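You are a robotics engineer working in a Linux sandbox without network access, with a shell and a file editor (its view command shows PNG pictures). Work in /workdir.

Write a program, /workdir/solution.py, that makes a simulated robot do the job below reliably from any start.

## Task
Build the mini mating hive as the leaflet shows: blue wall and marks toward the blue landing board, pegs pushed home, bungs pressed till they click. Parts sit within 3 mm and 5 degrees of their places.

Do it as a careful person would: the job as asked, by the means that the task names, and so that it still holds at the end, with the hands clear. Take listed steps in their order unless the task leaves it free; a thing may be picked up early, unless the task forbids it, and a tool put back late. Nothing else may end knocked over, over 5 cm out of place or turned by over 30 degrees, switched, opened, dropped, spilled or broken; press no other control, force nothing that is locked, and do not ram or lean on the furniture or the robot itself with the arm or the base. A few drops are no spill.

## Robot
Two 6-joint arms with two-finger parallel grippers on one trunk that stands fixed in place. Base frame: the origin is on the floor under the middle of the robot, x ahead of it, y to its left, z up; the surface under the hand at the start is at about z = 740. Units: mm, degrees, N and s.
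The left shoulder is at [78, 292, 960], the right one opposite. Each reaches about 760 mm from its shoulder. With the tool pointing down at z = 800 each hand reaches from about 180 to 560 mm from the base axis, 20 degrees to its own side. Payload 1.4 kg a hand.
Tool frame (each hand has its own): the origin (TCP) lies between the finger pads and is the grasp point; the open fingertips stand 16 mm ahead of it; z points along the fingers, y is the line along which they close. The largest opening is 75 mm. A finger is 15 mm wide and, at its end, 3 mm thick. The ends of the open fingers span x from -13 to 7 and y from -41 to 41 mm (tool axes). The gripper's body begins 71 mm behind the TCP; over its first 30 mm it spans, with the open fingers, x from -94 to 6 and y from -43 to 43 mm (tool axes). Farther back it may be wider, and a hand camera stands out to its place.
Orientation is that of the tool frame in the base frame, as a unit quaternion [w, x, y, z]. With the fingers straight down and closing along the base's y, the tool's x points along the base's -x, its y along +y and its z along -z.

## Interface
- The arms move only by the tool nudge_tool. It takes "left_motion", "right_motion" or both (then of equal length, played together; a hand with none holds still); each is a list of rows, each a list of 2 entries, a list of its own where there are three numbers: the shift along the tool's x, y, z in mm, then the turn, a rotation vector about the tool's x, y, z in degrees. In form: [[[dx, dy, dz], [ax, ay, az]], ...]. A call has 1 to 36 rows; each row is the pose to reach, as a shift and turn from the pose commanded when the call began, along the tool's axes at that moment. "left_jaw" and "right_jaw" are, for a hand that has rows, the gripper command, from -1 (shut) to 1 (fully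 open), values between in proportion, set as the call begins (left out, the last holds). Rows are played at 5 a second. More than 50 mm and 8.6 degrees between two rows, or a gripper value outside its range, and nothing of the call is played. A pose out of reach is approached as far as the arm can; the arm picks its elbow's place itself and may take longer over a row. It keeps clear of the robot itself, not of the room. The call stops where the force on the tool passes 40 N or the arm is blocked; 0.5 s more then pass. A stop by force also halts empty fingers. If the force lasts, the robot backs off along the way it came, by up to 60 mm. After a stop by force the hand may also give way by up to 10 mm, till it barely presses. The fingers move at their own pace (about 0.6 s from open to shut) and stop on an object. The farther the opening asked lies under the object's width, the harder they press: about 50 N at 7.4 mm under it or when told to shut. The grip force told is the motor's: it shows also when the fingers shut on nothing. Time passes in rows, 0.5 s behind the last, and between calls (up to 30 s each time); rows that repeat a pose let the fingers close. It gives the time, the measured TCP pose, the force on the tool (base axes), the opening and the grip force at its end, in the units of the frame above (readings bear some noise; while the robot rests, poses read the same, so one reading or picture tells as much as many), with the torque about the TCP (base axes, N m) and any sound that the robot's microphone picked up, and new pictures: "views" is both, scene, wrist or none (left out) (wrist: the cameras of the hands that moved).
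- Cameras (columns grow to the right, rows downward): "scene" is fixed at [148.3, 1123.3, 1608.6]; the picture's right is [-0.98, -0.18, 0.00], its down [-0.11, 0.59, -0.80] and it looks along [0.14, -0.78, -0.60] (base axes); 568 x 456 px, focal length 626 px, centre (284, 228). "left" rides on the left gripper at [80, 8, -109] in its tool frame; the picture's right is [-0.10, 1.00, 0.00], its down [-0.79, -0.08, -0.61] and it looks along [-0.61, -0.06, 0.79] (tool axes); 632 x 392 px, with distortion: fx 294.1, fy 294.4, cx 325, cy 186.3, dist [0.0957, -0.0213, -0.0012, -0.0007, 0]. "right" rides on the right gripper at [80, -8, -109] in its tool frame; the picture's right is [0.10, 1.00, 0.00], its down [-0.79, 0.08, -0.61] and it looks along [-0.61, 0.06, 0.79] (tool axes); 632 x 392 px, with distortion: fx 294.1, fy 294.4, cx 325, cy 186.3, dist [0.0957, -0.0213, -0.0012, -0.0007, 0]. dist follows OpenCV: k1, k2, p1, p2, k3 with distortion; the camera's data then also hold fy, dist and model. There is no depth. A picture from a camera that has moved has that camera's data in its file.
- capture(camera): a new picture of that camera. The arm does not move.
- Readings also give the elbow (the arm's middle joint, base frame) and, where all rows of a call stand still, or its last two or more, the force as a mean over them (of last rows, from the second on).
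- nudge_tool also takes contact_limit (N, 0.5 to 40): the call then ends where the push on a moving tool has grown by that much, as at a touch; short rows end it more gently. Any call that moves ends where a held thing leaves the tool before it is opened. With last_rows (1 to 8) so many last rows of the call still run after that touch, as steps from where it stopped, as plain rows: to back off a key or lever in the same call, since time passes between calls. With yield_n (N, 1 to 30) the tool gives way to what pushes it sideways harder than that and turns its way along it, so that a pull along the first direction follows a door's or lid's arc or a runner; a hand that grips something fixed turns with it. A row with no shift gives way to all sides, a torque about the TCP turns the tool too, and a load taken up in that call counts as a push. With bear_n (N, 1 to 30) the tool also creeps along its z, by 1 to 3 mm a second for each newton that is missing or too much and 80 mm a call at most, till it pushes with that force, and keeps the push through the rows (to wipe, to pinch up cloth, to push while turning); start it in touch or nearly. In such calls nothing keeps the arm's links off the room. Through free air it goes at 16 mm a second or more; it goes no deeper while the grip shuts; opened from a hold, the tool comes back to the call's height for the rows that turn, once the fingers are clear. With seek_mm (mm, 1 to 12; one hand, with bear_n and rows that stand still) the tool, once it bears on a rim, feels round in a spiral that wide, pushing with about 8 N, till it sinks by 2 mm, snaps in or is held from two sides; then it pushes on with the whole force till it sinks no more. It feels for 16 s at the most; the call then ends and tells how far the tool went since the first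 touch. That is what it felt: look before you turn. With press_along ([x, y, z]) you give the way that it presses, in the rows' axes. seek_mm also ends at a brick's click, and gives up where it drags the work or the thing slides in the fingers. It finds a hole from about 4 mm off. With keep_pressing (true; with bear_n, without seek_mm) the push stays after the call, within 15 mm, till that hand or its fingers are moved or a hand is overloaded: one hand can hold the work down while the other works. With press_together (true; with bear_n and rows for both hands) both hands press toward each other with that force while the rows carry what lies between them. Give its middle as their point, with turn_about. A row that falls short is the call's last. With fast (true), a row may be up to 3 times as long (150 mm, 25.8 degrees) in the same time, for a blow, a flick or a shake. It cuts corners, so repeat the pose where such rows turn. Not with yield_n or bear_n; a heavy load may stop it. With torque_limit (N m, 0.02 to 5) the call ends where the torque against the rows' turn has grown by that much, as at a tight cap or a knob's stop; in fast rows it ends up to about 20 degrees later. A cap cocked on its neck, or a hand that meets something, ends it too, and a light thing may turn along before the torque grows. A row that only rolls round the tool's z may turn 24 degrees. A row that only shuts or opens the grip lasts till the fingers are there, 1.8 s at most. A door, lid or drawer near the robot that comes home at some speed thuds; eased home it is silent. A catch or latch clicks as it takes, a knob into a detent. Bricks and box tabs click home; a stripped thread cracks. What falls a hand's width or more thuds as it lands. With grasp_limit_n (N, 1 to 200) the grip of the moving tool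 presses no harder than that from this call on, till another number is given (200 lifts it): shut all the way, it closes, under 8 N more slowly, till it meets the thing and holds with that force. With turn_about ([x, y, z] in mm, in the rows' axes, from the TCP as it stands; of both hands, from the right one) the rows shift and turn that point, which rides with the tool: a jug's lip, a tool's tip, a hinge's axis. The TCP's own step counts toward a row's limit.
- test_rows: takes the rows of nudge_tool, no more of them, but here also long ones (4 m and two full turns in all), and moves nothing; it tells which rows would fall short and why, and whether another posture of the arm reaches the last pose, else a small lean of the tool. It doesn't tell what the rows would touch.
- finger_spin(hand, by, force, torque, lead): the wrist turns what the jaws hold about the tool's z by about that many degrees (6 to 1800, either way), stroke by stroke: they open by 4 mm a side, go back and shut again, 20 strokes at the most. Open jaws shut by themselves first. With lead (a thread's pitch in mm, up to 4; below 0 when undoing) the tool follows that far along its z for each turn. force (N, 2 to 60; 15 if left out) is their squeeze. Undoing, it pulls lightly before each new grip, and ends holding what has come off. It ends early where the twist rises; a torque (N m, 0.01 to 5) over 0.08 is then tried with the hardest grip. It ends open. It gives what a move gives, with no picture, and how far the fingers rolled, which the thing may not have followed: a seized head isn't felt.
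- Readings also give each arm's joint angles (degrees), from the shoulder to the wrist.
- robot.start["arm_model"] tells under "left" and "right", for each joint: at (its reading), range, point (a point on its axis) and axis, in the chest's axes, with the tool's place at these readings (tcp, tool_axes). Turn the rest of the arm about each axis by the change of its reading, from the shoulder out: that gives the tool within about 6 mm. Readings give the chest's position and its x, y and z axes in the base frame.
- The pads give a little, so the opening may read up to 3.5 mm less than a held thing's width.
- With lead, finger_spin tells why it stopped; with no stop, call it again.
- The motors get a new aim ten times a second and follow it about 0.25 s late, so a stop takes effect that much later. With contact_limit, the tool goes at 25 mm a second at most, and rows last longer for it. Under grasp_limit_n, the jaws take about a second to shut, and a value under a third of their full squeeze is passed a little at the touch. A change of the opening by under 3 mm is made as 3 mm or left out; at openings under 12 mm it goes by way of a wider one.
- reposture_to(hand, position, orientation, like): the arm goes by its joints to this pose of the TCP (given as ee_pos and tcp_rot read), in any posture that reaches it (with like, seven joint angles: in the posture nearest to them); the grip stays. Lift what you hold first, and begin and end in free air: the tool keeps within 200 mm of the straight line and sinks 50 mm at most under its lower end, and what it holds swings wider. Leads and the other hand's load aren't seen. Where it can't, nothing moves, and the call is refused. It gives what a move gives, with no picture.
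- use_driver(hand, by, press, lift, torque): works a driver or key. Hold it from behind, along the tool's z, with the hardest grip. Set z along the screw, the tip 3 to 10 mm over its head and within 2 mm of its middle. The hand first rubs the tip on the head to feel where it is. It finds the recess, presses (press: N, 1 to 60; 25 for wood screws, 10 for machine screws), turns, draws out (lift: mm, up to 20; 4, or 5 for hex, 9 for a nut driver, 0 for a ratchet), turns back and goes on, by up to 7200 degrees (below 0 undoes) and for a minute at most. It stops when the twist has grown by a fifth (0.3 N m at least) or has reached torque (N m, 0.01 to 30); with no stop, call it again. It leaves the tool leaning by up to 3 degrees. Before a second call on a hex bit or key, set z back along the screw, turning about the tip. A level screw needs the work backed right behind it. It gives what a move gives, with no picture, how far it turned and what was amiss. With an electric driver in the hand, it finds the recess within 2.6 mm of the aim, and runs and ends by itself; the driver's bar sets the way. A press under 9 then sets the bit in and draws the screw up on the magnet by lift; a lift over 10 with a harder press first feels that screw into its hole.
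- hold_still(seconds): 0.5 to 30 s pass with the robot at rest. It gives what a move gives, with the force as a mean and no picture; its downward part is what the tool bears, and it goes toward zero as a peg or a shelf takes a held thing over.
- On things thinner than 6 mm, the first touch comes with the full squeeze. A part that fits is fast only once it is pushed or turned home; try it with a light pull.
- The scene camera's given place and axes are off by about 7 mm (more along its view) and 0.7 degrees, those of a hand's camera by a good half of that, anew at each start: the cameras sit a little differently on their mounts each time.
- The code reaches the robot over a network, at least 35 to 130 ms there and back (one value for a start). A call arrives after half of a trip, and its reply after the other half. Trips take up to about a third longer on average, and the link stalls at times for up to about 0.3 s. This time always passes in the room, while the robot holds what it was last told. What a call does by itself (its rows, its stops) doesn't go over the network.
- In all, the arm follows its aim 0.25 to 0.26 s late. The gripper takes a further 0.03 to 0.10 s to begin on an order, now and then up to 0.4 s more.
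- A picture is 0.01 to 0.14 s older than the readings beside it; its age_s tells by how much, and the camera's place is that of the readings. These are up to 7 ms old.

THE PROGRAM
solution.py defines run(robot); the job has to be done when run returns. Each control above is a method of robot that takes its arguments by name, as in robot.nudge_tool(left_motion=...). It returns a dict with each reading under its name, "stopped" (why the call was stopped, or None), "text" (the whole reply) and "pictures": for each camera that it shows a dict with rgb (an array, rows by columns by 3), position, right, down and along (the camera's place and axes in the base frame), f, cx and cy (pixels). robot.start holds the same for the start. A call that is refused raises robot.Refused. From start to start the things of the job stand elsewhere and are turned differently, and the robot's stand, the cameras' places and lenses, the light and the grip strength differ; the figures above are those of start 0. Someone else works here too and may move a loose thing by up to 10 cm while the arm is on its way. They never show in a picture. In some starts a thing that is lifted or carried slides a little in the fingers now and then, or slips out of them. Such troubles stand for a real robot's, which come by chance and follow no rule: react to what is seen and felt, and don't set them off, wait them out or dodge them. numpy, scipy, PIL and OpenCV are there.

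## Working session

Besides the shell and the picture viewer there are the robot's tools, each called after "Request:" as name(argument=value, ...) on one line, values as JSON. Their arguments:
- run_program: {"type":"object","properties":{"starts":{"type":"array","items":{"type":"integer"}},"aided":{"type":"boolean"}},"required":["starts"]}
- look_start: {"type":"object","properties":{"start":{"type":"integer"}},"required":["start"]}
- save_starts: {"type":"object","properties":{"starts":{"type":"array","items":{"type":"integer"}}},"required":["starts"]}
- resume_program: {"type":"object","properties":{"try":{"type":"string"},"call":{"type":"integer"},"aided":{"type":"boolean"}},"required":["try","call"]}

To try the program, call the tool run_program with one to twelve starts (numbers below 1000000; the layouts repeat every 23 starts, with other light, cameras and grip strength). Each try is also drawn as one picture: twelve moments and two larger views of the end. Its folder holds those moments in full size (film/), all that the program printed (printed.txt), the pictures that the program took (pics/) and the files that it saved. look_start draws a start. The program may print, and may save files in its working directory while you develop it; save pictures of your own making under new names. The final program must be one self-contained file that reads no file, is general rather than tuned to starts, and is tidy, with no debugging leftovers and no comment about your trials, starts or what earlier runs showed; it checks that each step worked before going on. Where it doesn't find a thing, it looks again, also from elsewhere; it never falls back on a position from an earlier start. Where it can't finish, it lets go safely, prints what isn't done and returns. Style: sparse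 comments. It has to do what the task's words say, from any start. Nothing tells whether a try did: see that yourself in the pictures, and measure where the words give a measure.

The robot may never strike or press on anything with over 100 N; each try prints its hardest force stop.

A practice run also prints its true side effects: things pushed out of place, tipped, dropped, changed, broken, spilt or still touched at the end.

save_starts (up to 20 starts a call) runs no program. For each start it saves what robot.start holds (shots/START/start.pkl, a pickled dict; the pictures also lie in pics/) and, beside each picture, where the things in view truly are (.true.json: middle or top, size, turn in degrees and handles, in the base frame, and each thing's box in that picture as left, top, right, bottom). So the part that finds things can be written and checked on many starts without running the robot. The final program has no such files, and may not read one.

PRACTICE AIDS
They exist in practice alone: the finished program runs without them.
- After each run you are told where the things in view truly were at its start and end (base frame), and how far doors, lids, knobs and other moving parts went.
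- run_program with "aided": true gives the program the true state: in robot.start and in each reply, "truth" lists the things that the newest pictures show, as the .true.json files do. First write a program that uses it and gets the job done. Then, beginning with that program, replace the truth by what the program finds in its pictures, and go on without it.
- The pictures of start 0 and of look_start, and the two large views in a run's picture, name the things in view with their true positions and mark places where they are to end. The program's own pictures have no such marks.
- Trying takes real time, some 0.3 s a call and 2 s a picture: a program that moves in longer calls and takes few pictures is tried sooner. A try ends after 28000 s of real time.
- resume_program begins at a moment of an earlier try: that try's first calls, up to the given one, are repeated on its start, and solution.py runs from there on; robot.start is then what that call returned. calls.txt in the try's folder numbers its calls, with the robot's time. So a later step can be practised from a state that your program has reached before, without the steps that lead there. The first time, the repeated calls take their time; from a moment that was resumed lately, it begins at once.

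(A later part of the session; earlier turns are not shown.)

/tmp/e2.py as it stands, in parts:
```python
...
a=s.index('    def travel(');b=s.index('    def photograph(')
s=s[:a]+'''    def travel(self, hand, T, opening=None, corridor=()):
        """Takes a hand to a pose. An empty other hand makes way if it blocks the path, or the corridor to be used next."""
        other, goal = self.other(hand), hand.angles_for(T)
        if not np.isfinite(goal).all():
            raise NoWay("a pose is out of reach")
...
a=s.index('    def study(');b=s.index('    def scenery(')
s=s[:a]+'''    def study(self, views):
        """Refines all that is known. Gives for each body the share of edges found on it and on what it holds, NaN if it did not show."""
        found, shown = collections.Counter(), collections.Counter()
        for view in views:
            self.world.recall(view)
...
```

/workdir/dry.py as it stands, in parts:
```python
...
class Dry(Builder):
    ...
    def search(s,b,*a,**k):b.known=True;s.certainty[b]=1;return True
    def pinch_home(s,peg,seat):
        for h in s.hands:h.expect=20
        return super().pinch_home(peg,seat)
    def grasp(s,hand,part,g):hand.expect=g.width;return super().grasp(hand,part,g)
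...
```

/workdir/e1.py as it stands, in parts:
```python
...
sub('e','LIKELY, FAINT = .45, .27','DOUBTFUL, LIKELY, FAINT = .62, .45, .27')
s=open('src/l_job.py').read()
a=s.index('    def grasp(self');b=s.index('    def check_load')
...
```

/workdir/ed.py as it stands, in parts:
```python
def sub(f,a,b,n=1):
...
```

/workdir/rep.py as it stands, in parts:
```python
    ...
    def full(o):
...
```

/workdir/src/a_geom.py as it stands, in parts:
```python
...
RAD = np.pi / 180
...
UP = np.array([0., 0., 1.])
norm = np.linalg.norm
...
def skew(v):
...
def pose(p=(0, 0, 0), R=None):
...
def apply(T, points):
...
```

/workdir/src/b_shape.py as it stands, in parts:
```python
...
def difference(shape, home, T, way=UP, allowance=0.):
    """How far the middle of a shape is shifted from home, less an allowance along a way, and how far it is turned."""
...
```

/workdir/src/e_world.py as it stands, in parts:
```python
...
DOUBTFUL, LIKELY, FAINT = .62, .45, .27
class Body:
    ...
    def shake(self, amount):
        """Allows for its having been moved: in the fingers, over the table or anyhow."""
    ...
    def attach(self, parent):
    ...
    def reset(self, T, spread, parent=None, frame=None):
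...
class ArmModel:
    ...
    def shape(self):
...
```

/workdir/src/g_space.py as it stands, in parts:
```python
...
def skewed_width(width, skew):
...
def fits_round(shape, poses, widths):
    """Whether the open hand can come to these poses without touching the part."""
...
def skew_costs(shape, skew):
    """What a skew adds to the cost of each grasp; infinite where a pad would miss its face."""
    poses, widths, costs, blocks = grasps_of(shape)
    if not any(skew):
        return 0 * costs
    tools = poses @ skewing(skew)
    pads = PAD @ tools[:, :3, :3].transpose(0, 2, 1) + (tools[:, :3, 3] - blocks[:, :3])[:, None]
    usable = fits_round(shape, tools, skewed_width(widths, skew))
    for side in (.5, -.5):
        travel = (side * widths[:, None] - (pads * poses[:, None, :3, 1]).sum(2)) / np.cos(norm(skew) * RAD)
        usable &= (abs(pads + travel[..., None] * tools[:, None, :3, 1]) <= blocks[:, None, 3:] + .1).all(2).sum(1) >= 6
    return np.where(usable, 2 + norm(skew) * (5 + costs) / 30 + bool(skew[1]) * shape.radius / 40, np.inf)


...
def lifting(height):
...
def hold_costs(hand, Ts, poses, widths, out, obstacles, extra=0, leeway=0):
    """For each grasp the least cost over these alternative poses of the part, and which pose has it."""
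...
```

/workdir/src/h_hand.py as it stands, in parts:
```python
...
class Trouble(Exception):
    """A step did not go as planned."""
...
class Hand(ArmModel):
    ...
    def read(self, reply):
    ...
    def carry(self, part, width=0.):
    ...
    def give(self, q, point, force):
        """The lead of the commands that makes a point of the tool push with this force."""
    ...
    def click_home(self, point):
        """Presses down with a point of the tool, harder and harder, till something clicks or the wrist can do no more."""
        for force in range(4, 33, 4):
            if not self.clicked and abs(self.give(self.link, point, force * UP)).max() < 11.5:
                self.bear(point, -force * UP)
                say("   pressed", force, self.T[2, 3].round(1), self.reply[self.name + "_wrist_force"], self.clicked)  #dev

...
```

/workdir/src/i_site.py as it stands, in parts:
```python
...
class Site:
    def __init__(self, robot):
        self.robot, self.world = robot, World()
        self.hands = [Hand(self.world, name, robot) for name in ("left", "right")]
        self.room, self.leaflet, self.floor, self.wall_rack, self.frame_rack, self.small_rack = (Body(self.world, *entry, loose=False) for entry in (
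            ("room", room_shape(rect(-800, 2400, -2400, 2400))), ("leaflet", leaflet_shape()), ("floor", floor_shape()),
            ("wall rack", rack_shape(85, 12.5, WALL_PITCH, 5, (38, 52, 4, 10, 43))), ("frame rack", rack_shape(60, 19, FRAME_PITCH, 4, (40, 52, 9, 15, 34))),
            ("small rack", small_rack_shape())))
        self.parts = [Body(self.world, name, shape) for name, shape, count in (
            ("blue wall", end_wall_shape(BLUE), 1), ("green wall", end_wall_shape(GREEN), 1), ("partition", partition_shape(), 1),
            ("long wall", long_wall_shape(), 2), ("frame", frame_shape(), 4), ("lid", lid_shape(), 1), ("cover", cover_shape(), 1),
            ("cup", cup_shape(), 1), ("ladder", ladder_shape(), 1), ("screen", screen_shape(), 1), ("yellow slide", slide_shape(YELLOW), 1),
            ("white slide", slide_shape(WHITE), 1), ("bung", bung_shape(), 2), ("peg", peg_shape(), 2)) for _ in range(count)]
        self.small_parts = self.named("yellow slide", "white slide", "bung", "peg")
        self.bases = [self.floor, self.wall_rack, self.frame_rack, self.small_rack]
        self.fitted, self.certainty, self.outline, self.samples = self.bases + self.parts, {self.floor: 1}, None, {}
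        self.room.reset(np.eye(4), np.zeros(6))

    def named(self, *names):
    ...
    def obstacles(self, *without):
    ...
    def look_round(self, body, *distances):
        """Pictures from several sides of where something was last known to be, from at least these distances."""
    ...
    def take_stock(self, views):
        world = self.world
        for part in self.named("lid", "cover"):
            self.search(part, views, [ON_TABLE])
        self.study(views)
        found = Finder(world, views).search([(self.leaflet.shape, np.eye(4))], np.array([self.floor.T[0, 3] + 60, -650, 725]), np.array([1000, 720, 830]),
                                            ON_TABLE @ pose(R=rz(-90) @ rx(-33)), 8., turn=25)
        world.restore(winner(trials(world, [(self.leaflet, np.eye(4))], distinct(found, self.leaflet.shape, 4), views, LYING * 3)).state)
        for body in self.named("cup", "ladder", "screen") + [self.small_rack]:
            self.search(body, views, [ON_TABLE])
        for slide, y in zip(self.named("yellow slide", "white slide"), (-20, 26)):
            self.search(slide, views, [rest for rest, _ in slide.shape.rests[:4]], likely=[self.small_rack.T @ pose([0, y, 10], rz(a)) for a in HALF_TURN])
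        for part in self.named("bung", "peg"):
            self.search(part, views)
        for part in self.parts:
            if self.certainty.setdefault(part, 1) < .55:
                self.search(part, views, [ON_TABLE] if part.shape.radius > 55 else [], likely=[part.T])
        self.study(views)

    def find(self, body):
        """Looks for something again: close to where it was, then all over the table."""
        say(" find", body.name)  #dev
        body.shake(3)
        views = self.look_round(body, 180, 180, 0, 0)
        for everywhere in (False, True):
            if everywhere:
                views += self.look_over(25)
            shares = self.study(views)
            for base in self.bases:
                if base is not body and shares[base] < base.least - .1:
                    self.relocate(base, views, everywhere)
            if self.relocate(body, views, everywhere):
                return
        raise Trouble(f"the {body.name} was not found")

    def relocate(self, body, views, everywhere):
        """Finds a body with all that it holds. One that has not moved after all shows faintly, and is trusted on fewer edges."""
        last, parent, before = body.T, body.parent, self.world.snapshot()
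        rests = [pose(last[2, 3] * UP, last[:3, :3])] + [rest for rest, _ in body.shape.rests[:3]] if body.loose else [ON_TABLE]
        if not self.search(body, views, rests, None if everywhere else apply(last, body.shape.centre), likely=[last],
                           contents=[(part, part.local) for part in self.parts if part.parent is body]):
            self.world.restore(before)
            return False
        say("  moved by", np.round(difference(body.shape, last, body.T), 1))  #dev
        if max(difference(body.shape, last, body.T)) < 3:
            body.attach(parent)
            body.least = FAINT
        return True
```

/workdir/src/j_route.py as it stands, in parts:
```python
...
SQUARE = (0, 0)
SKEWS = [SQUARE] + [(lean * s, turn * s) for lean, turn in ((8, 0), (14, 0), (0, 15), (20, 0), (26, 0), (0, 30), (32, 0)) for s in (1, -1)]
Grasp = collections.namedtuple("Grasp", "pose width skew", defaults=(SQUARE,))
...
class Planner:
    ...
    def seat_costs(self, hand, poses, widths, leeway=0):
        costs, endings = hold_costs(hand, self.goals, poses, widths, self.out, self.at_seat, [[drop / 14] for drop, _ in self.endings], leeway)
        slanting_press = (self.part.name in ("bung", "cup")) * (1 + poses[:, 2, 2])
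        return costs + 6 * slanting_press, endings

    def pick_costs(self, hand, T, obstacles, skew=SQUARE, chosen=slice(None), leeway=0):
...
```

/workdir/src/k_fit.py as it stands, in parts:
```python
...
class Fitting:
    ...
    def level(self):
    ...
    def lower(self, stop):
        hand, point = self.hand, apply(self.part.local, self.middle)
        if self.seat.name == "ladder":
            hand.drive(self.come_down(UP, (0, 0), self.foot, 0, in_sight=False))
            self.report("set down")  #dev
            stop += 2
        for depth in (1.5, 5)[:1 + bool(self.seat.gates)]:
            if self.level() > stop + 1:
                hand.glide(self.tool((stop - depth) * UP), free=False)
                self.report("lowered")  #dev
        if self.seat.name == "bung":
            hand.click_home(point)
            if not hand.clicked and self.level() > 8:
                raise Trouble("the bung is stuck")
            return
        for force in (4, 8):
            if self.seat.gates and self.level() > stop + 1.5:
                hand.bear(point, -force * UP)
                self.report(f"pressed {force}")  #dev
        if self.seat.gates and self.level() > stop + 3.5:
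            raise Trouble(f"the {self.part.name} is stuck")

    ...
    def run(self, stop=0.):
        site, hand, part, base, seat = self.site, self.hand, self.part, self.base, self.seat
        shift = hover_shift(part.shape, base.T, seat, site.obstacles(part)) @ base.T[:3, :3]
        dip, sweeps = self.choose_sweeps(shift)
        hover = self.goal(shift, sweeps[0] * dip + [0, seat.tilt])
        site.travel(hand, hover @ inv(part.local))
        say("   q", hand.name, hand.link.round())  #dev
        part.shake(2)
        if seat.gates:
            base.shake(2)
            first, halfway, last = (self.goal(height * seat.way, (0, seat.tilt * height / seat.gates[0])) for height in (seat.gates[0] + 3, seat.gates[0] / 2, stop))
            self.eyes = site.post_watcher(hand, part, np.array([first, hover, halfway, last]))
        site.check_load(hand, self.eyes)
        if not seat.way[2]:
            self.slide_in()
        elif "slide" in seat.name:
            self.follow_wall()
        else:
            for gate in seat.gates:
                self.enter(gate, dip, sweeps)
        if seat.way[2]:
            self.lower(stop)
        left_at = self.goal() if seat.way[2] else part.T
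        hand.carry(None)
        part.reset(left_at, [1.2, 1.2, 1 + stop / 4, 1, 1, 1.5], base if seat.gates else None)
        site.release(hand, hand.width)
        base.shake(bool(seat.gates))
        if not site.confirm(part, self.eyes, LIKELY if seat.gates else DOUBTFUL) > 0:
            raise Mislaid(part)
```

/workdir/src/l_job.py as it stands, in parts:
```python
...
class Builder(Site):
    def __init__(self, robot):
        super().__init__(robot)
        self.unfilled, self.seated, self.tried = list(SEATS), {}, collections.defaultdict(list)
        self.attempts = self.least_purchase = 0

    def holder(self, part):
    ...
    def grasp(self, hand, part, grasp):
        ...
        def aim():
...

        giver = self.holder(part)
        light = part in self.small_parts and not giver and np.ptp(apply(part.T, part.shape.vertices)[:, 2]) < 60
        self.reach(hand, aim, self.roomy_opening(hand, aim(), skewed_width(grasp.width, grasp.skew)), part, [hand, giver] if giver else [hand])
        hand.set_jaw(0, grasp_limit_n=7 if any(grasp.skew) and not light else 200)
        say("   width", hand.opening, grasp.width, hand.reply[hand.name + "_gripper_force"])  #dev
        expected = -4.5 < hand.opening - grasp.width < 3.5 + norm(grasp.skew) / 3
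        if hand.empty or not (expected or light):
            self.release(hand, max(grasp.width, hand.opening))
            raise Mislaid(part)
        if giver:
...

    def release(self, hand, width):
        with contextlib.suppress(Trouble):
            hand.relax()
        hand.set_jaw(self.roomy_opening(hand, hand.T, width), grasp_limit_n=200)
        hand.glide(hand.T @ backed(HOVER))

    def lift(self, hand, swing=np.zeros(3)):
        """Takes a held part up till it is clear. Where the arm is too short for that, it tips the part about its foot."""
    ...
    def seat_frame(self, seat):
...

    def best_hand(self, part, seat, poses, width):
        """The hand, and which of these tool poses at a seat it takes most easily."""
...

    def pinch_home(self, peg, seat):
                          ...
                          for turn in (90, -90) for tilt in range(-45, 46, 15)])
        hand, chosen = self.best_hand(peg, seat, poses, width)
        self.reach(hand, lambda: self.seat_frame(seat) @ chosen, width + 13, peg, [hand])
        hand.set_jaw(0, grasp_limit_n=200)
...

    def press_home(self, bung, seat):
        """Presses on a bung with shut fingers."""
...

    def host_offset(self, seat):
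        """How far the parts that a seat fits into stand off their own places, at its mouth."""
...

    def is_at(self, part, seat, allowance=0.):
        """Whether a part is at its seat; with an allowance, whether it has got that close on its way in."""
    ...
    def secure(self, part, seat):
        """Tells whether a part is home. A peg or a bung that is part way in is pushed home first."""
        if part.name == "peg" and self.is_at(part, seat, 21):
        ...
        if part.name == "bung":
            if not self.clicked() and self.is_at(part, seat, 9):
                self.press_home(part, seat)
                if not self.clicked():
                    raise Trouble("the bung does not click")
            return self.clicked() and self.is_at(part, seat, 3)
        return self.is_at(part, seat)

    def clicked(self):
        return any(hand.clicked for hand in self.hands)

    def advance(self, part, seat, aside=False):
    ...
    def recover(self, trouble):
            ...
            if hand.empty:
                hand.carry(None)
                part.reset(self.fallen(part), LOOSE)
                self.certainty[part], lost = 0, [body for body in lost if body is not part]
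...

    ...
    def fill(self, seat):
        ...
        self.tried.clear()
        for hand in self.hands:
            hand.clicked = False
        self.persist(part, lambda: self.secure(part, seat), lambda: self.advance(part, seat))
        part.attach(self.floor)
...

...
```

View /workdir/v/a.png

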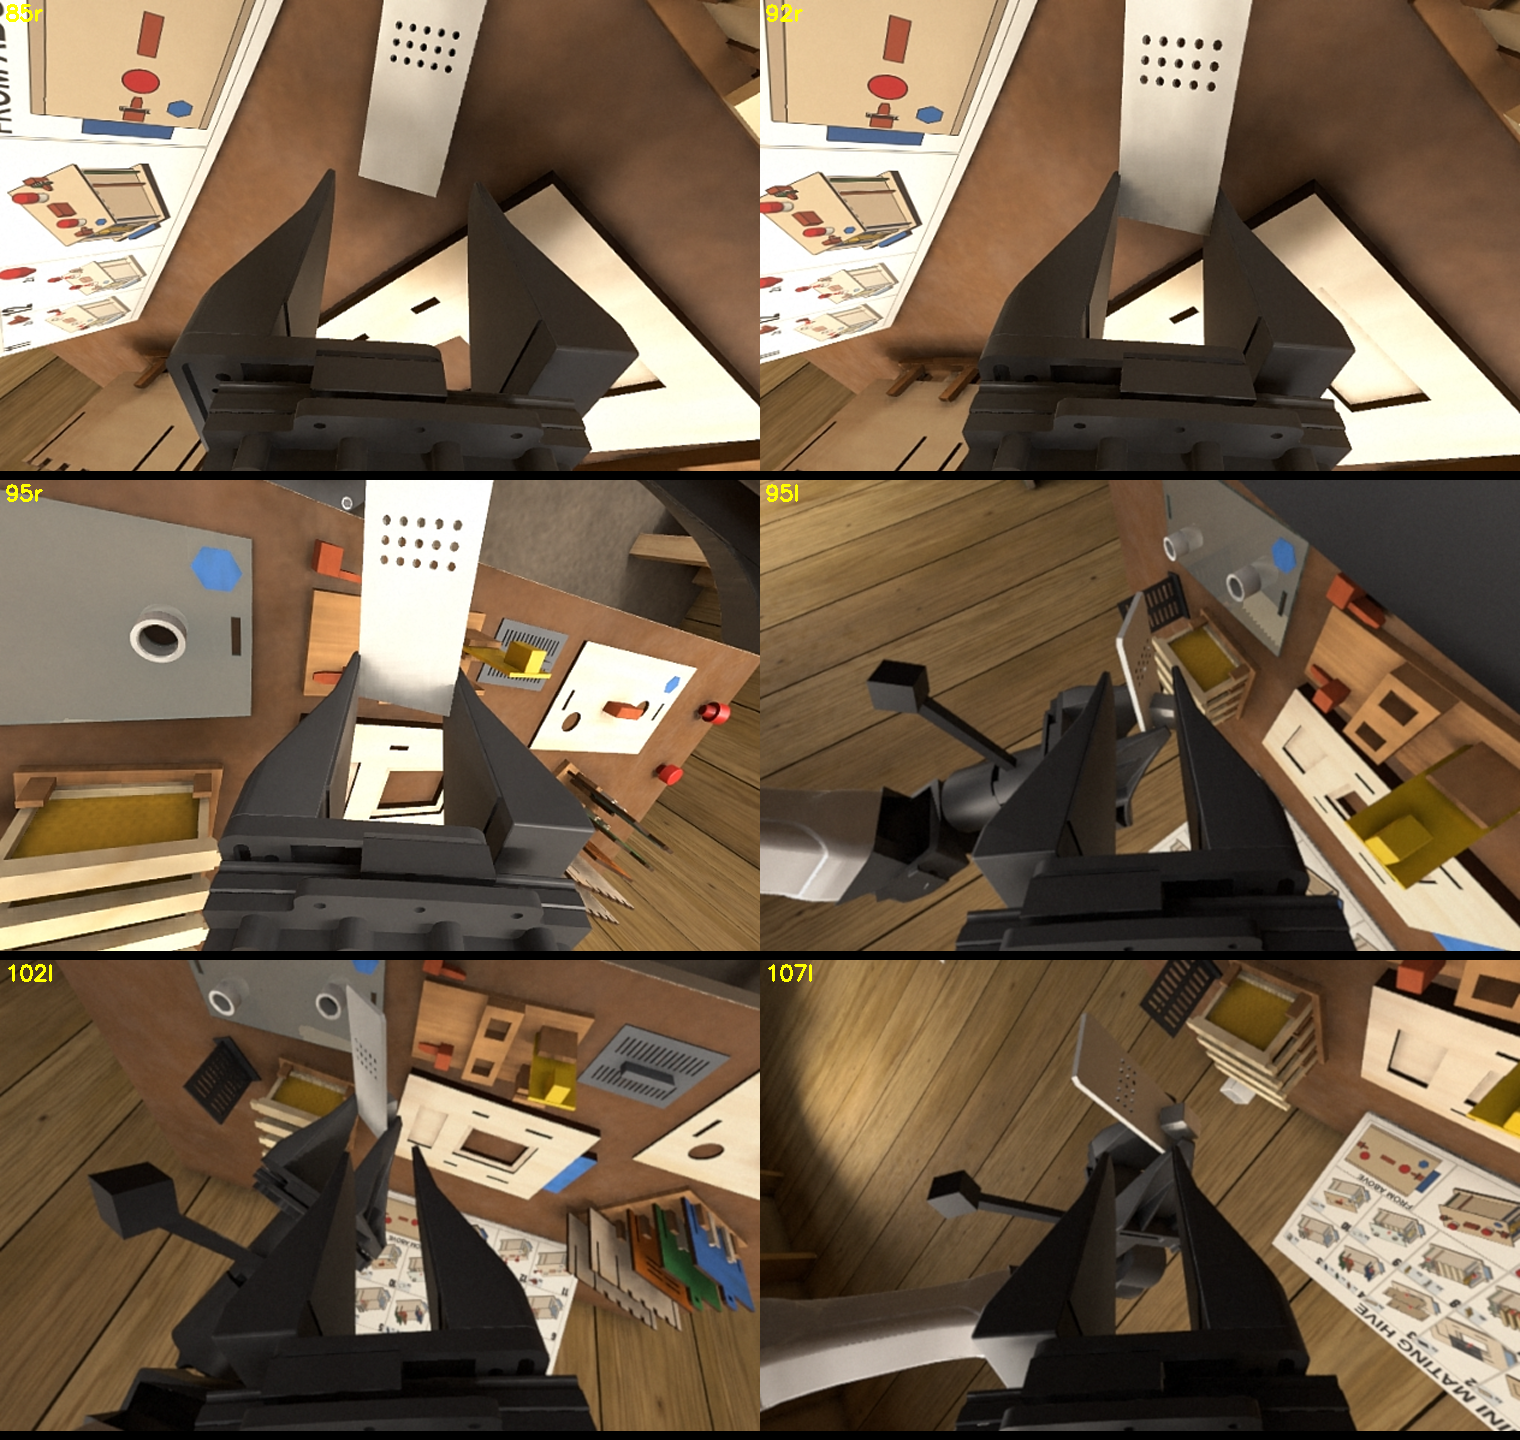

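```bash
cd /workdir && cat > lg.py <<'E'
import glob,re,sys
import numpy as np
from scipy.spatial.transform import Rotation as R
for f in sorted(glob.glob('runs/02[2-9]_*/dev.txt')):
    run=f.split('/')[1];cur=None
    for l in open(f):
        w=l.split()
        if len(w)<4: continue
        s=' '.join(w[2:]).replace('[ ','[').replace(' ]',']')
        if s.startswith(('pick','DONE','FAIL')):
            if cur: print(*cur)
            cur=None
            m=re.match(r'pick (.*) (left|right) (\w+) ([\d.]+) lean (-?\d+),(-?\d+) w ([\d.]+) \[(.*)\]',s)
            if m and (m[5]!='0' or m[6]!='0') and float(m[7])>9:
                x=np.array(m[8].split(),float);a=R.from_rotvec(x[3:],degrees=True).apply([int(m[5]),0,int(m[6])])
                cur=[m[1][:10].ljust(10),run,w[0],m[3],m[4],'w',m[7],'axis',a.round().astype(int),'at',x[:3].astype(int)]
        elif cur:
            if s.startswith('width'):cur.append(w[3])
            if s.startswith('slipped'):cur.append(s[8:])
            if s.startswith('TROUBLE'):cur.append('T:'+s[-28:-2])
E
python3 lg.py | sort | cut -c1-220
```

```text
bung       024_start22 58 lay 17.4 w 33.0 axis [  6 -16 -10] at [ 3 -9 15] 33.9 33.9
bung       025_start22 57 lay 17.6 w 33.0 axis [ 13  18 -13] at [ 4  5 18] 34.2 34.2 by [11.5 122.8] T:where it was thought to be
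frame      024_start12 468 seat 6.2 w 18.0 axis [ 6  0 -6] at [11  0 81] 18.8 16.8
frame      024_start12 497 seat 6.7 w 18.0 axis [ 6  0 -6] at [-27   0  79] 17.7 17.1
frame      024_start15 455 seat 6.5 w 18.0 axis [7 0 4] at [-50   0  83] 18.6 16.8
frame      024_start15 484 seat 9.5 w 18.0 axis [  7   0 -12] at [17  0 80] 18.7 17.0
frame      024_start15 515 seat 8.1 w 18.0 axis [ 4  0 -7] at [-8  0 82] T:where it was thought to be
frame      024_start15 552 seat 8.6 w 18.0 axis [ 14   0 -14] at [27  0 79] 19.5 17.1
frame      024_start17 745 seat 5.3 w 18.0 axis [ 7  0 -4] at [ 5  0 79] 19.1 16.8
frame      024_start21 415 seat 7.3 w 18.0 axis [-6  0 -6] at [-35   0  79] 18.4 16.6
frame      025_start11 399 seat 9.6 w 18.0 axis [-8  0 -2] at [-18   0  75] 18.2 17.1
frame      025_start17 590 seat 10.2 w 18.0 axis [ 8  0 -2] at [34  0 74] 18.3 17.1 by [5.7 9.9]
peg        024_start19 786 seat 8.3 w 20.0 axis [-8  0  2] at [-7  0 30] 19.2 19.2
peg        024_start21 550 seat 7.4 w 20.0 axis [-14   0  -4] at [-18   0  27] 18.7 18.7
peg        025_start19 636 seat 9.5 w 20.0 axis [-8  0  2] at [-7  0 30] 19.2 19.2
peg        025_start20 618 seat 5.9 w 20.0 axis [-8  0 -2] at [-18   0  27] 18.6 18.6
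white slid 024_start14 57 lay 27.4 w 40.0 axis [ 0  0 -8] at [ 0  9 89] 38.6 38.6 2.4
white slid 024_start17 75 pass 34.0 w 40.0 axis [  0   5 -19] at [ 0  9 85] 2.0 2.0 by [14.7 90.9] 2.0 T:where it was thought to be
white slid 025_start14 59 lay 27.7 w 40.0 axis [ 0  0 -8] at [ 0  9 89] 38.6 38.6 2.7
white slid 025_start17 81 pass 34.6 w 40.0 axis [  0   5 -19] at [ 0  9 85] 37.1 37.1 T:where it was thought to be by [4.7 15.1] by [3.6 1.9] T:se is now the measured one T: white slide was not found T: white slide was n
white slid 025_start5 493 pass 12.5 w 40.0 axis [ 0  0 -8] at [ 0  9 69] 38.6 38.6 13.1
yellow sli 025_start20 494 pass 16.2 w 40.0 axis [ 0  0 14] at [ 0  9 48] 38.1 38.1 by [1.7 14.6] 12.9
yellow sli 025_start22 552 pass 17.7 w 13.8 axis [0 2 8] at [  0 -22  97] 13.2 13.2 38.9
yellow sli 025_start5 441 pass 15.2 w 40.0 axis [ 0 -2  8] at [ 0  9 92] 38.6 38.6 T:where it was thought to be by [3.6 7.9] by [5.4 0.6] 13.0
```

```bash
cd /workdir && sed -i 's/float(m\[7\])>9/(float(m[7])>9)==(len(sys.argv)<2)/' lg.py && python3 lg.py thin | sort | cut -c1-200; python3 tr.py 025_start15 132 150 long rack | head -30
```

```text
blue wall  024_start15 163 seat 5.3 w 5.0 axis [ 8  0 -2] at [-11   0 104] T:where it was thought to be
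cup        024_start19 266 seat 9.7 w 2.6000000000000014 axis [  0 -19  -5] at [-40  -6 104] 2.8 2.8 T:se is now the measured one T:ble('the cup was not found T:ble('the cup was not found
cup        024_start20 441 seat 8.3 w 2.6000000000000014 axis [  0 -13  -4] at [-40  -6 104] T:where it was thought to be
cup        024_start20 473 seat 10.0 w 2.6000000000000014 axis [  0 -13  -4] at [-40  -6 104] 2.1 1.8
cup        025_start19 292 seat 9.7 w 2.6000000000000014 axis [  0 -19  -5] at [-40  -6 104] 2.2 2.2 T:ouble('the cup is slipping
cup        025_start20 291 seat 8.4 w 2.6000000000000014 axis [  0 -13  -4] at [-40  -6 104] 2.7 2.1
cup        025_start5 248 seat 7.0 w 2.6000000000000014 axis [ 0 -8 -2] at [-40  -6 104] 2.2 2.2
cup        025_start7 285 seat 9.4 w 2.6000000000000014 axis [ 0 -7 -4] at [-40  -5 104] 1.8 1.8
green wall 024_start12 233 seat 5.2 w 5.0 axis [7 0 4] at [-24   0  92] 5.5 4.1
green wall 024_start16 234 seat 5.5 w 5.0 axis [8 0 2] at [-26   0  99] 5.5 4.4
ladder     024_start12 324 seat 12.6 w 4.0 axis [-23   0 -23] at [-27   0 102] 3.8 2.9 2.9 T:where it was thought to be
ladder     024_start14 349 seat 7.9 w 4.0 axis [-10   0 -10] at [-24   0  98] 3.8 3.0
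ladder     024_start16 334 seat 8.9 w 4.0 axis [ -7   0 -12] at [-19   0 101] 3.7 3.0 T:where it was thought to be
ladder     024_start22 306 seat 7.0 w 4.0 axis [ 6  0 -6] at [24  0 98] 3.4 3.4
ladder     025_start14 303 seat 8.0 w 4.0 axis [-12   0  -7] at [-29   0 102] 3.8 3.0
ladder     025_start16 518 seat 9.0 w 4.0 axis [ -7   0 -12] at [-19   0 101] 3.3 3.0
ladder     025_start22 374 seat 6.8 w 4.0 axis [ 6  0 -6] at [24  0 98] 3.6 3.1
long wall  024_start12 132 pass 13.2 w 5.0 axis [8 0 0] at [-51   0 101] 5.8 4.3 4.1
long wall  024_start12 166 seat 5.5 w 5.0 axis [14  0  0] at [  0   0 101] 8.4 4.3
long wall  024_start15 120 seat 8.7 w 5.0 axis [26  0  0] at [ 17   0 109] T:where it was thought to be
long wall  024_start15 130 seat 8.5 w 5.0 axis [14  0 14] at [ -3   0 113] 7.8 4.2 by [6. 5.1]
long wall  024_start15 89 seat 10.7 w 5.0 axis [18  0 18] at [-27   0 113] 11.0 3.8
long wall  024_start16 121 seat 5.8 w 5.0 axis [14  0  0] at [  0   0 101] 7.4 4.4 4.4 4.4
long wall  024_start16 180 seat 5.5 w 5.0 axis [14  0  0] at [ 17   0 101] 9.6 4.1
long wall  024_start17 196 pass 15.0 w 5.0 axis [ 4  0 -7] at [121   0  66] 4.6 4.3 by [52.7 28.4] 4.3
long wall  024_start17 240 seat 8.7 w 5.0 axis [14  0  4] at [ 62   0 109] T:where it was thought to be
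long wall  025_start11 130 seat 8.2 w 5.0 axis [14  0  0] at [  0   0 101] 6.8 4.2
long wall  025_start11 93 seat 10.0 w 5.0 axis [14  0  0] at [-34   0 101] 6.8 4.2 4.2
long wall  025_start15 132 seat 11.2 w 5.0 axis [26  0  0] at [  0   0 109] 12.5 T:se is now the measured one T:he long wall was not found T:he long wall was not found T:he long wall was not found T:h
long wall  025_start15 89 pass 20.0 w 5.0 axis [20  0  0] at [-34   0 109] 10.2 4.5 4.3
long wall  025_start16 129 seat 8.8 w 5.0 axis [14  0  0] at [  0   0 101] 6.7 4.1 4.1 4.1
long wall  025_start16 184 seat 8.5 w 5.0 axis [14  0  0] at [ 17   0 101] 6.7 4.4 by [9.5 11.9]
long wall  025_start17 305 seat 9.9 w 5.0 axis [14  0  0] at [-17   0 101] 9.6 4.1 by [18. 10.8]
long wall  025_start4 140 seat 7.2 w 5.0 axis [8 0 0] at [  0   0 101] T:where it was thought to be
long wall  025_start4 150 seat 7.6 w 5.0 axis [8 0 0] at [  0   0 101] 5.1 4.2
long wall  025_start4 91 seat 10.2 w 5.0 axis [14  0  0] at [-67   0 101] 8.7 4.2 by [8. 5.9]
long wall  025_start7 119 seat 10.5 w 5.0 axis [20  0  0] at [-51   0 109] 10.4 4.4
long wall  025_start7 86 seat 14.3 w 5.0 axis [14  0  4] at [-70   0 114] 7.4 4.4
peg        025_start7 627 pass 19.5 w 5.0 axis [-25   7   0] at [25 15  2] 3.4 3.4 18.8
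screen     024_start13 102 seat 6.0 w 7.6 axis [14  0  0] at [ 7  0 28] T:where it was thought to be
screen     024_start13 127 seat 6.6 w 7.6 axis [14  0 -4] at [-11   0  27] 9.0 7.0
screen     024_start18 94 seat 5.1 w 7.6 axis [-8  0  0] at [-14   0  24] 8.4 7.3 T:where it was thought to be
screen     024_start20 117 seat 11.8 w 7.6 axis [20  0  0] at [-21   0  28] T:where it was thought to be
screen     024_start20 144 seat 12.7 w 7.6 axis [20  0  0] at [-21   0  28] T:where it was thought to be
screen     024_start20 169 seat 12.8 w 7.6 axis [20  0  0] at [-21   0  28] 9.3 T:se is now the measured one
screen     024_start20 77 seat 4.3 w 7.6 axis [-8  0  0] at [-4  0 24] T:where it was thought to be
screen     024_start20 88 seat 8.3 w 7.6 axis [20  0  0] at [-18   0  28] 10.8 T:se is now the measured one T:e screen cannot be grasped
screen     024_start22 91 seat 4.3 w 7.6 axis [8 0 0] at [ 4  0 24] 8.4 7.3
screen     025_start13 98 seat 8.4 w 7.6 axis [26  0  0] at [ 7  0 28] 11.3 T:se is now the measured one
screen     025_start20 87 seat 4.3 w 7.6 axis [8 0 0] at [ 4  0 24] 8.4 6.9
screen     025_start22 124 seat 5.7 w 7.6 axis [-7  0 -4] at [10  0 23] 8.4 7.6
132 wall [ 0.5 60. ] z1..115 yaw0 t0 | wall [-338.5  152. ] z10..124 yaw13 t2
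146 wall [ 0.5 60. ] z1..115 yaw0 t0 | wall [-338.5  152. ] z10..124 yaw12 t1
147 wall [ 0.5 60. ] z1..115 yaw0 t0 | wall [-335.5  141. ] z10..124 yaw12 t2
```

```bash
cd /workdir && cp -r src src_bak13 && cat ed.py && grep -n "LOOSE\s*=\|LYING\s*=\|SLIP\s*=\|LOOSE," src/e_world.py src/d_view.py src/a_geom.py | head; sed -n 1,110p src/e_world.py
```

```text
def sub(f,a,b,n=1):
    f='/workdir/'+(f if '.' in f else [x for x in __import__('glob').glob('src/'+f+'_*.py',root_dir='/workdir') if 'param' not in x][0])
    s=open(f).read();assert s.count(a)>=1,(f,a);assert n!=1 or s.count(a)==1,('many',f,a);open(f,'w').write(s.replace(a,b))
src/e_world.py:4:LYING, LOOSE, SLIP = np.array([1, 1, 0, 0, 0, .6]), np.array([1, 1, 1, 2, 2, 2]), np.array([1, .05, 1, .1, 1.5, .1])

# ---------------------------------------------------------------- what is known: a Kalman filter over arms and parts

LYING, LOOSE, SLIP = np.array([1, 1, 0, 0, 0, .6]), np.array([1, 1, 1, 2, 2, 2]), np.array([1, .05, 1, .1, 1.5, .1])
DOUBTFUL, LIKELY, FAINT = .62, .45, .27


class Body:
    """A part. Its pose is kept relative to a parent: the room (None), a hand or another part."""

    def __init__(self, world, name, shape, loose=True):
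        self.world, self.name, self.shape, self.loose, self.slot = world, name, shape, loose, world.allot(6)
        self.parent, self.local, self.known, self.least = None, np.eye(4), False, LIKELY
        world.bodies.append(self)

    @property
    def T(self):
        return self.local if self.parent is None else self.parent.T @ self.local

    def jacobian(self):
        J = np.zeros((6, len(self.world.P))) if self.parent is None else self.parent.jacobian()
        J[:, self.slot] += adjoint(self.T)
        return J

    def loosen(self, spread, frame=None):
        """Adds uncertainty along the axes of a frame; by default the room's, at the body's origin."""
        A = adjoint(inv(self.T) @ (pose(self.T[:3, 3]) if frame is None else frame))
        self.world.P[self.slot, self.slot] += A @ np.diag(np.square(spread)) @ A.T

    def shake(self, amount):
        """Allows for its having been moved: in the fingers, over the table or anyhow."""
        if isinstance(self.parent, ArmModel):
            self.loosen(SLIP * amount, self.parent.T)
        else:
            self.loosen((LOOSE if self.loose else LYING) * amount)

    def attach(self, parent):
        T, J, P = self.T, self.jacobian(), self.world.P
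        F = np.eye(len(P))
        F[self.slot] = adjoint(inv(T)) @ (J if parent is None else J - parent.jacobian())
        self.world.P = F @ P @ F.T
        self.parent, self.local = parent, T if parent is None else inv(parent.T) @ T

    def reset(self, T, spread, parent=None, frame=None):
        self.parent, self.local = parent, T if parent is None else inv(parent.T) @ T
        self.world.P[self.slot] = self.world.P[:, self.slot] = 0
        self.known, self.least = True, LIKELY
        self.loosen(spread, frame)


class ArmModel:
    """Where a hand and its camera truly are, given the motor readings."""
    OFFSET, BASE, PLAY, MOUNT, DRIFT = (slice(k, k + 6) for k in range(0, 30, 6))
    DRIFT_SPREAD = np.array([.07, .06, .06, .1, .1, .12])
    PLAY_SCALE = np.array([.2, 3, 3, .4, .6, .8])

    def __init__(self, world, name):
        self.world, self.name, self.side = world, name, 1 if name == "left" else -1
        self.slot, self.origin = world.allot(30), pose([60, 300 * self.side, 960])
        self.errors = np.r_[np.zeros(6), 0, 0, -2, 0, -.6, 0, -.19, -.19, -.07, -.09, -.15, -.13, np.zeros(12)]
        spread = np.r_[.8, .9, 1.2, 3.5, 2, 2.5, 5, 5, 4, .5, .5, .2, [.05] * 6, 2.5, 2.5, 4.5, .3, .3, .3, self.DRIFT_SPREAD]
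        usual, mix = np.array([15., 20, 85, 75, 90, 15]), np.eye(30)
        mix[6:9, :6] = -(adjoint(pose(-forward(self.side, usual)[:3, 3])) @ joint_twists(self.side, usual))[:3]
        world.P[self.slot, self.slot] = mix @ np.diag(spread ** 2) @ mix.T
        self.q, self.command, self.play, self.opening, self.cached = None, None, np.zeros(6), 75., None

    def read(self, reply):
        q = np.delete(reply[self.name + "_joint angles"], 2)
        T = pose(reply[self.name + "_ee_pos"], quaternion_matrix(reply[self.name + "_tcp_rot"]))
        J = adjoint(inv(T)) @ joint_twists(self.side, q)
        weight = 1 / np.square([.12, .12, .12, .06, .06, .06])
        q = q + np.linalg.solve(J.T * weight @ J + np.eye(6) / .04 ** 2, J.T @ (weight * untwist(inv(forward(self.side, q)) @ T)))
        if self.command is None:
            self.command = self.q = q
        least, most = (np.tanh((self.command - q + stray) / self.PLAY_SCALE) for stray in (-.2, .2))
        self.assume(q, np.clip((self.link - q) / self.errors[self.PLAY], least, most), reply[self.name + "_gripper_width"])

    @property
    def link(self):
        """The readings less the play in the gears."""
        return self.q + self.errors[self.PLAY] * self.play

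    def assume(self, q, play, opening):
        moved = np.maximum(abs(q + self.errors[self.PLAY] * play - self.link) - .04, 0)
        kept = np.exp(-moved / 30 - .05 * min(moved.max(), 2))
        drift = np.arange(len(self.world.P))[self.slot][self.DRIFT]
        self.errors[self.DRIFT] *= kept
        self.world.P[drift] *= kept[:, None]
        self.world.P[:, drift] *= kept
        self.world.P[drift, drift] += (1 - kept ** 2) * self.DRIFT_SPREAD ** 2
        self.q, self.play, self.opening, self.cached = q, play, opening, None

    def true_angles(self, q, play):
        e, pitch, roll = self.errors, (q[..., 1:4].sum(-1) - 180) * RAD, (q[..., 4] - 90) * RAD
        q = q + e[self.OFFSET] + e[self.PLAY] * play + e[self.DRIFT]
        q[..., 3] -= np.sin(pitch) * (.35 + .25 * np.cos(roll))
        q[..., 4] -= np.sin(roll) * np.cos(pitch) * .28
        return q

    def base(self):
        return self.origin @ twist(self.errors[self.BASE]) @ inv(self.origin)

    def tool_at(self, q, play=0):
        return self.base() @ forward(self.side, self.true_angles(q, play))

    def angles_for(self, T, play=0):
        """Motor angles that truly bring the tool to T."""
        goal = inverse(self.side, inv(self.base()) @ T)
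        q = goal - self.errors[self.OFFSET]
        return q + goal - self.true_angles(q, play)
```

```bash
cd /workdir && python3 - <<'E'
from ed import sub
# bung
s=open('src/l_job.py').read()
a=s.index('    def press_home('); b=s.index('    def host_offset(')
s=s[:a]+s[b:]
a=s.index('    def best_hand('); b=s.index('    def pinch_home(')
s=s[:a]+s[b:]
open('src/l_job.py','w').write(s)
sub('l','''        hand, chosen = self.best_hand(peg, seat, poses, width)
''','''        costs = np.array([hold_costs(hand, self.seat_frame(seat)[None], poses, np.full(len(poses), width), lifting(0), self.obstacles(peg))[0] + 3 * poses[:, 2, 2]
                          for hand in self.hands])
        if not np.isfinite(costs.min()):
            raise Trouble("the peg cannot be reached")
        hand, chosen = self.hands[costs.min(1).argmin()], poses[costs.min(0).argmin()]
''')
sub('l','''A peg or a bung that is part way in is pushed home first."""''','''A peg that is part way in is pushed home first."""''')
sub('l','''            if not self.clicked() and self.is_at(part, seat, 9):
                self.press_home(part, seat)
                if not self.clicked():
                    raise Trouble("the bung does not click")
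            return self.clicked() and self.is_at(part, seat, 3)
        return self.is_at(part, seat)

    def clicked(self):
        return any(hand.clicked for hand in self.hands)
''','''            return self.clicked and self.is_at(part, seat, 3)
        return self.is_at(part, seat)
''')
sub('l','''        for hand in self.hands:
            hand.clicked = False
''','''        self.clicked = False
''')
sub('l','''        self.attempts = self.least_purchase = 0
''','''        self.attempts, self.least_purchase, self.clicked = 0, 0, False
''')
sub('k','''            hand.click_home(point)
            if not hand.clicked and self.level() > 8:
                raise Trouble("the bung is stuck")
            return
''','''            with contextlib.suppress(Trouble):
                hand.click_home(point)
            if not hand.clicked:
                raise Trouble("the bung does not click")
            return
''')
sub('k','''        part.shake(2)
        if seat.gates:''','''        part.shake(2)
        hand.clicked = False
        if seat.gates:''')
sub('k','''        hand.carry(None)
        part.reset(left_at,''','''        site.clicked = hand.clicked
        hand.carry(None)
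        part.reset(left_at,''')
sub('h','''        for force in range(4, 33, 4):
            if not self.clicked and abs(self.give(self.link, point, force * UP)).max() < 11.5:
''','''        for force in np.unique(np.minimum(range(4, 29, 4), 11 / abs(self.give(self.link, point, UP)).max())):
            if not self.clicked:
''')
sub('j','''        slanting_press = (self.part.name in ("bung", "cup")) * (1 + poses[:, 2, 2])
        return costs + 6 * slanting_press, endings
''','''        slant, wrist_lever = 1 + poses[:, 2, 2], norm((poses @ [-44, 0, -240, 1])[:, :2], axis=1)
        return costs + {"cup": 6 * slant, "bung": 6 * slant + (wrist_lever / 72) ** 6}.get(self.part.name, 0), endings
''')
# skews
sub('j','''SKEWS = [SQUARE] + [(lean * s, turn * s) for lean, turn in ((8, 0), (14, 0), (0, 15), (20, 0), (26, 0), (0, 30), (32, 0)) for s in (1, -1)]''',
'''SKEWS = [SQUARE] + [(lean * s, turn * s) for lean, turn in ((8, 0), (14, 0), (0, 15), (14, 14), (14, -14), (20, 0), (26, 0), (0, 30), (22, 22), (22, -22), (32, 0))
                    for s in (1, -1)]''')
sub('g','''infinite where a pad would miss its face."""''','''infinite where a pad would miss its face, or the part would roll over rather than square."""''')
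sub('g','''    usable = fits_round(shape, tools, skewed_width(widths, skew))
''','''    half, faces = widths[:, None] / 2, blocks[:, 3:].sum(1, keepdims=True) - blocks[:, 3:]
    usable = (abs(poses[:, :3, :3] @ [skew[0], 0, skew[1]]) < np.arctan(.7 * abs(faces / half - 1)) / RAD + 5.5).all(1)
    usable &= fits_round(shape, tools, skewed_width(widths, skew))
''')
sub('g','''2 + norm(skew) * (5 + costs) / 30 + bool''','''2 + norm(skew) * (5 + costs) / 30 + abs(skew[0] / 15) ** 3 + bool''')
sub('l','''        light = part in self.small_parts and not giver and np.ptp(apply(part.T, part.shape.vertices)[:, 2]) < 60
''','''        low = not giver and np.ptp(apply(part.T, part.shape.vertices)[:, 2]) < 60
''')
sub('l','''grasp_limit_n=7 if any(grasp.skew) and not light else 200''','''grasp_limit_n=10 if any(grasp.skew) and not low else 200''')
sub('l','''not (expected or light):''','''not (expected or low and part in self.small_parts):''')
# racked
sub('i','''        self.fitted, self.certainty, self.outline, self.samples = self.bases + self.parts, {self.floor: 1}, None, {}
''','''        self.fitted, self.certainty, self.outline, self.samples, self.racked = self.bases + self.parts, {self.floor: 1}, None, {}, {}
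''')
sub('i','''        world = self.world
        for part in self.named("lid", "cover"):''','''        world, self.racked = self.world, {part: (part.parent, part.local) for part in self.parts if part.parent}
        for part in self.named("lid", "cover"):''')
sub('i','''        body.shake(3)
        views = self.look_round(body, 180, 180, 0, 0)''','''        for thing in (body, *self.racked.get(body, ())[:1]):
            thing.shake(3)
        views = self.look_round(body, 180, 180, 0, 0)''')
sub('i','''        if not self.search(body, views, rests, None if everywhere else apply(last, body.shape.centre), likely=[last],
''','''        rack, slot = self.racked.get(body, (None, None))
        in_rack = [rack.T @ pose([x, 0, 0]) @ slot for x in (0, -6, 6) if rack]
        if not self.search(body, views, rests, None if everywhere else apply(last, body.shape.centre), likely=[last] + in_rack,
''')
sub('i','''            body.least = FAINT
        return True''','''            body.least = FAINT
        if any(max(difference(body.shape, T, body.T)) < 6 for T in in_rack):
            body.attach(rack)
        return True''')
E
grep -n "clicked" dry.py src/z_log.py; cat src/z_log.py | sed -n 40,84p
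```

```text
dry.py:12:    self.assume(self.q,np.zeros(6),self.opening if opening is None else (opening or self.expect));self.posture=(self.q,self.play,self.opening);self.reply={**self.reply,'stopped':None};self.adrift=False;self.clicked=True
            if DEV["t"] > globals().get("CAP", 1e9): raise Cap
            o = f(*a, **kw)
            DEV["n"] += 1
            self.note(name, kw, o)
            return o
        return call


def state_of(B):
    things = B.hands + B.world.bodies
    ix = lambda x: None if x is None else things.index(x)
    return dict(P=B.world.P, n=DEV["n"], outline=B.outline, certainty={ix(k): v for k, v in B.certainty.items()}, unfilled=len(B.unfilled),
                seated={ix(k): v for k, v in B.seated.items()}, samples=[B.samples.get(h) for h in B.hands],
                bodies=[(ix(b.parent), b.local, b.known) for b in B.world.bodies],
                hands=[{**{k: v for k, v in h.__dict__.items() if k not in ("world", "robot", "load", "reply", "cached")}, "load": ix(h.load)} for h in B.hands])


def checkpoint(B):
    pickle.dump({**state_of(B), "samples": [v and v.__dict__ for v in state_of(B)["samples"]]}, open(f"cp{DEV['n']}.pk", "wb"))
    say("CHECKPOINT", len(SEATS) - len(B.unfilled), "cpu", round(time.process_time() - DEV["cpu"]), "rss", __import__("resource").getrusage(0).ru_maxrss // 1024)


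def load_state(B, s):
    things = B.hands + B.world.bodies
    at = lambda k: None if k is None else things[k]
    B.world.P, B.outline = s["P"], s["outline"]
    B.room.shape = room_shape(B.outline)
    B.certainty = {at(k): v for k, v in s["certainty"].items()}
    B.unfilled, B.seated = list(SEATS[len(SEATS) - s["unfilled"]:]), {at(k): v for k, v in s["seated"].items()}
    for b, (p, T, known) in zip(B.world.bodies, s["bodies"]):
        b.parent, b.local, b.known = at(p), T, known
    for h, d, v in zip(B.hands, s["hands"], s["samples"]):
        h.__dict__.update({**d, "load": at(d["load"]), "cached": None})
        B.samples[h] = View.__new__(View)
        B.samples[h].__dict__.update(v)
    DEV["n"] = s["n"]


def resume(B):
    import glob
    q = np.r_[B.hands[0].q, B.hands[1].q]
    best = min(((abs(np.r_[s["hands"][0]["q"], s["hands"][1]["q"]] - q).max(), -int(f.split("/")[-2][:3]), f) for f in glob.glob("/workdir/runs/0[12][0-9]*/cp*.pk") + glob.glob("/workdir/runs/0[3-9]*/cp*.pk") + glob.glob("/workdir/runs/1*/cp*.pk")
                if int(f.split("/")[-2][:3]) >= 19 for s in [pickle.load(open(f, "rb"))]))
    load_state(B, pickle.load(open(best[2], "rb")))
    say("resumed", best)
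```

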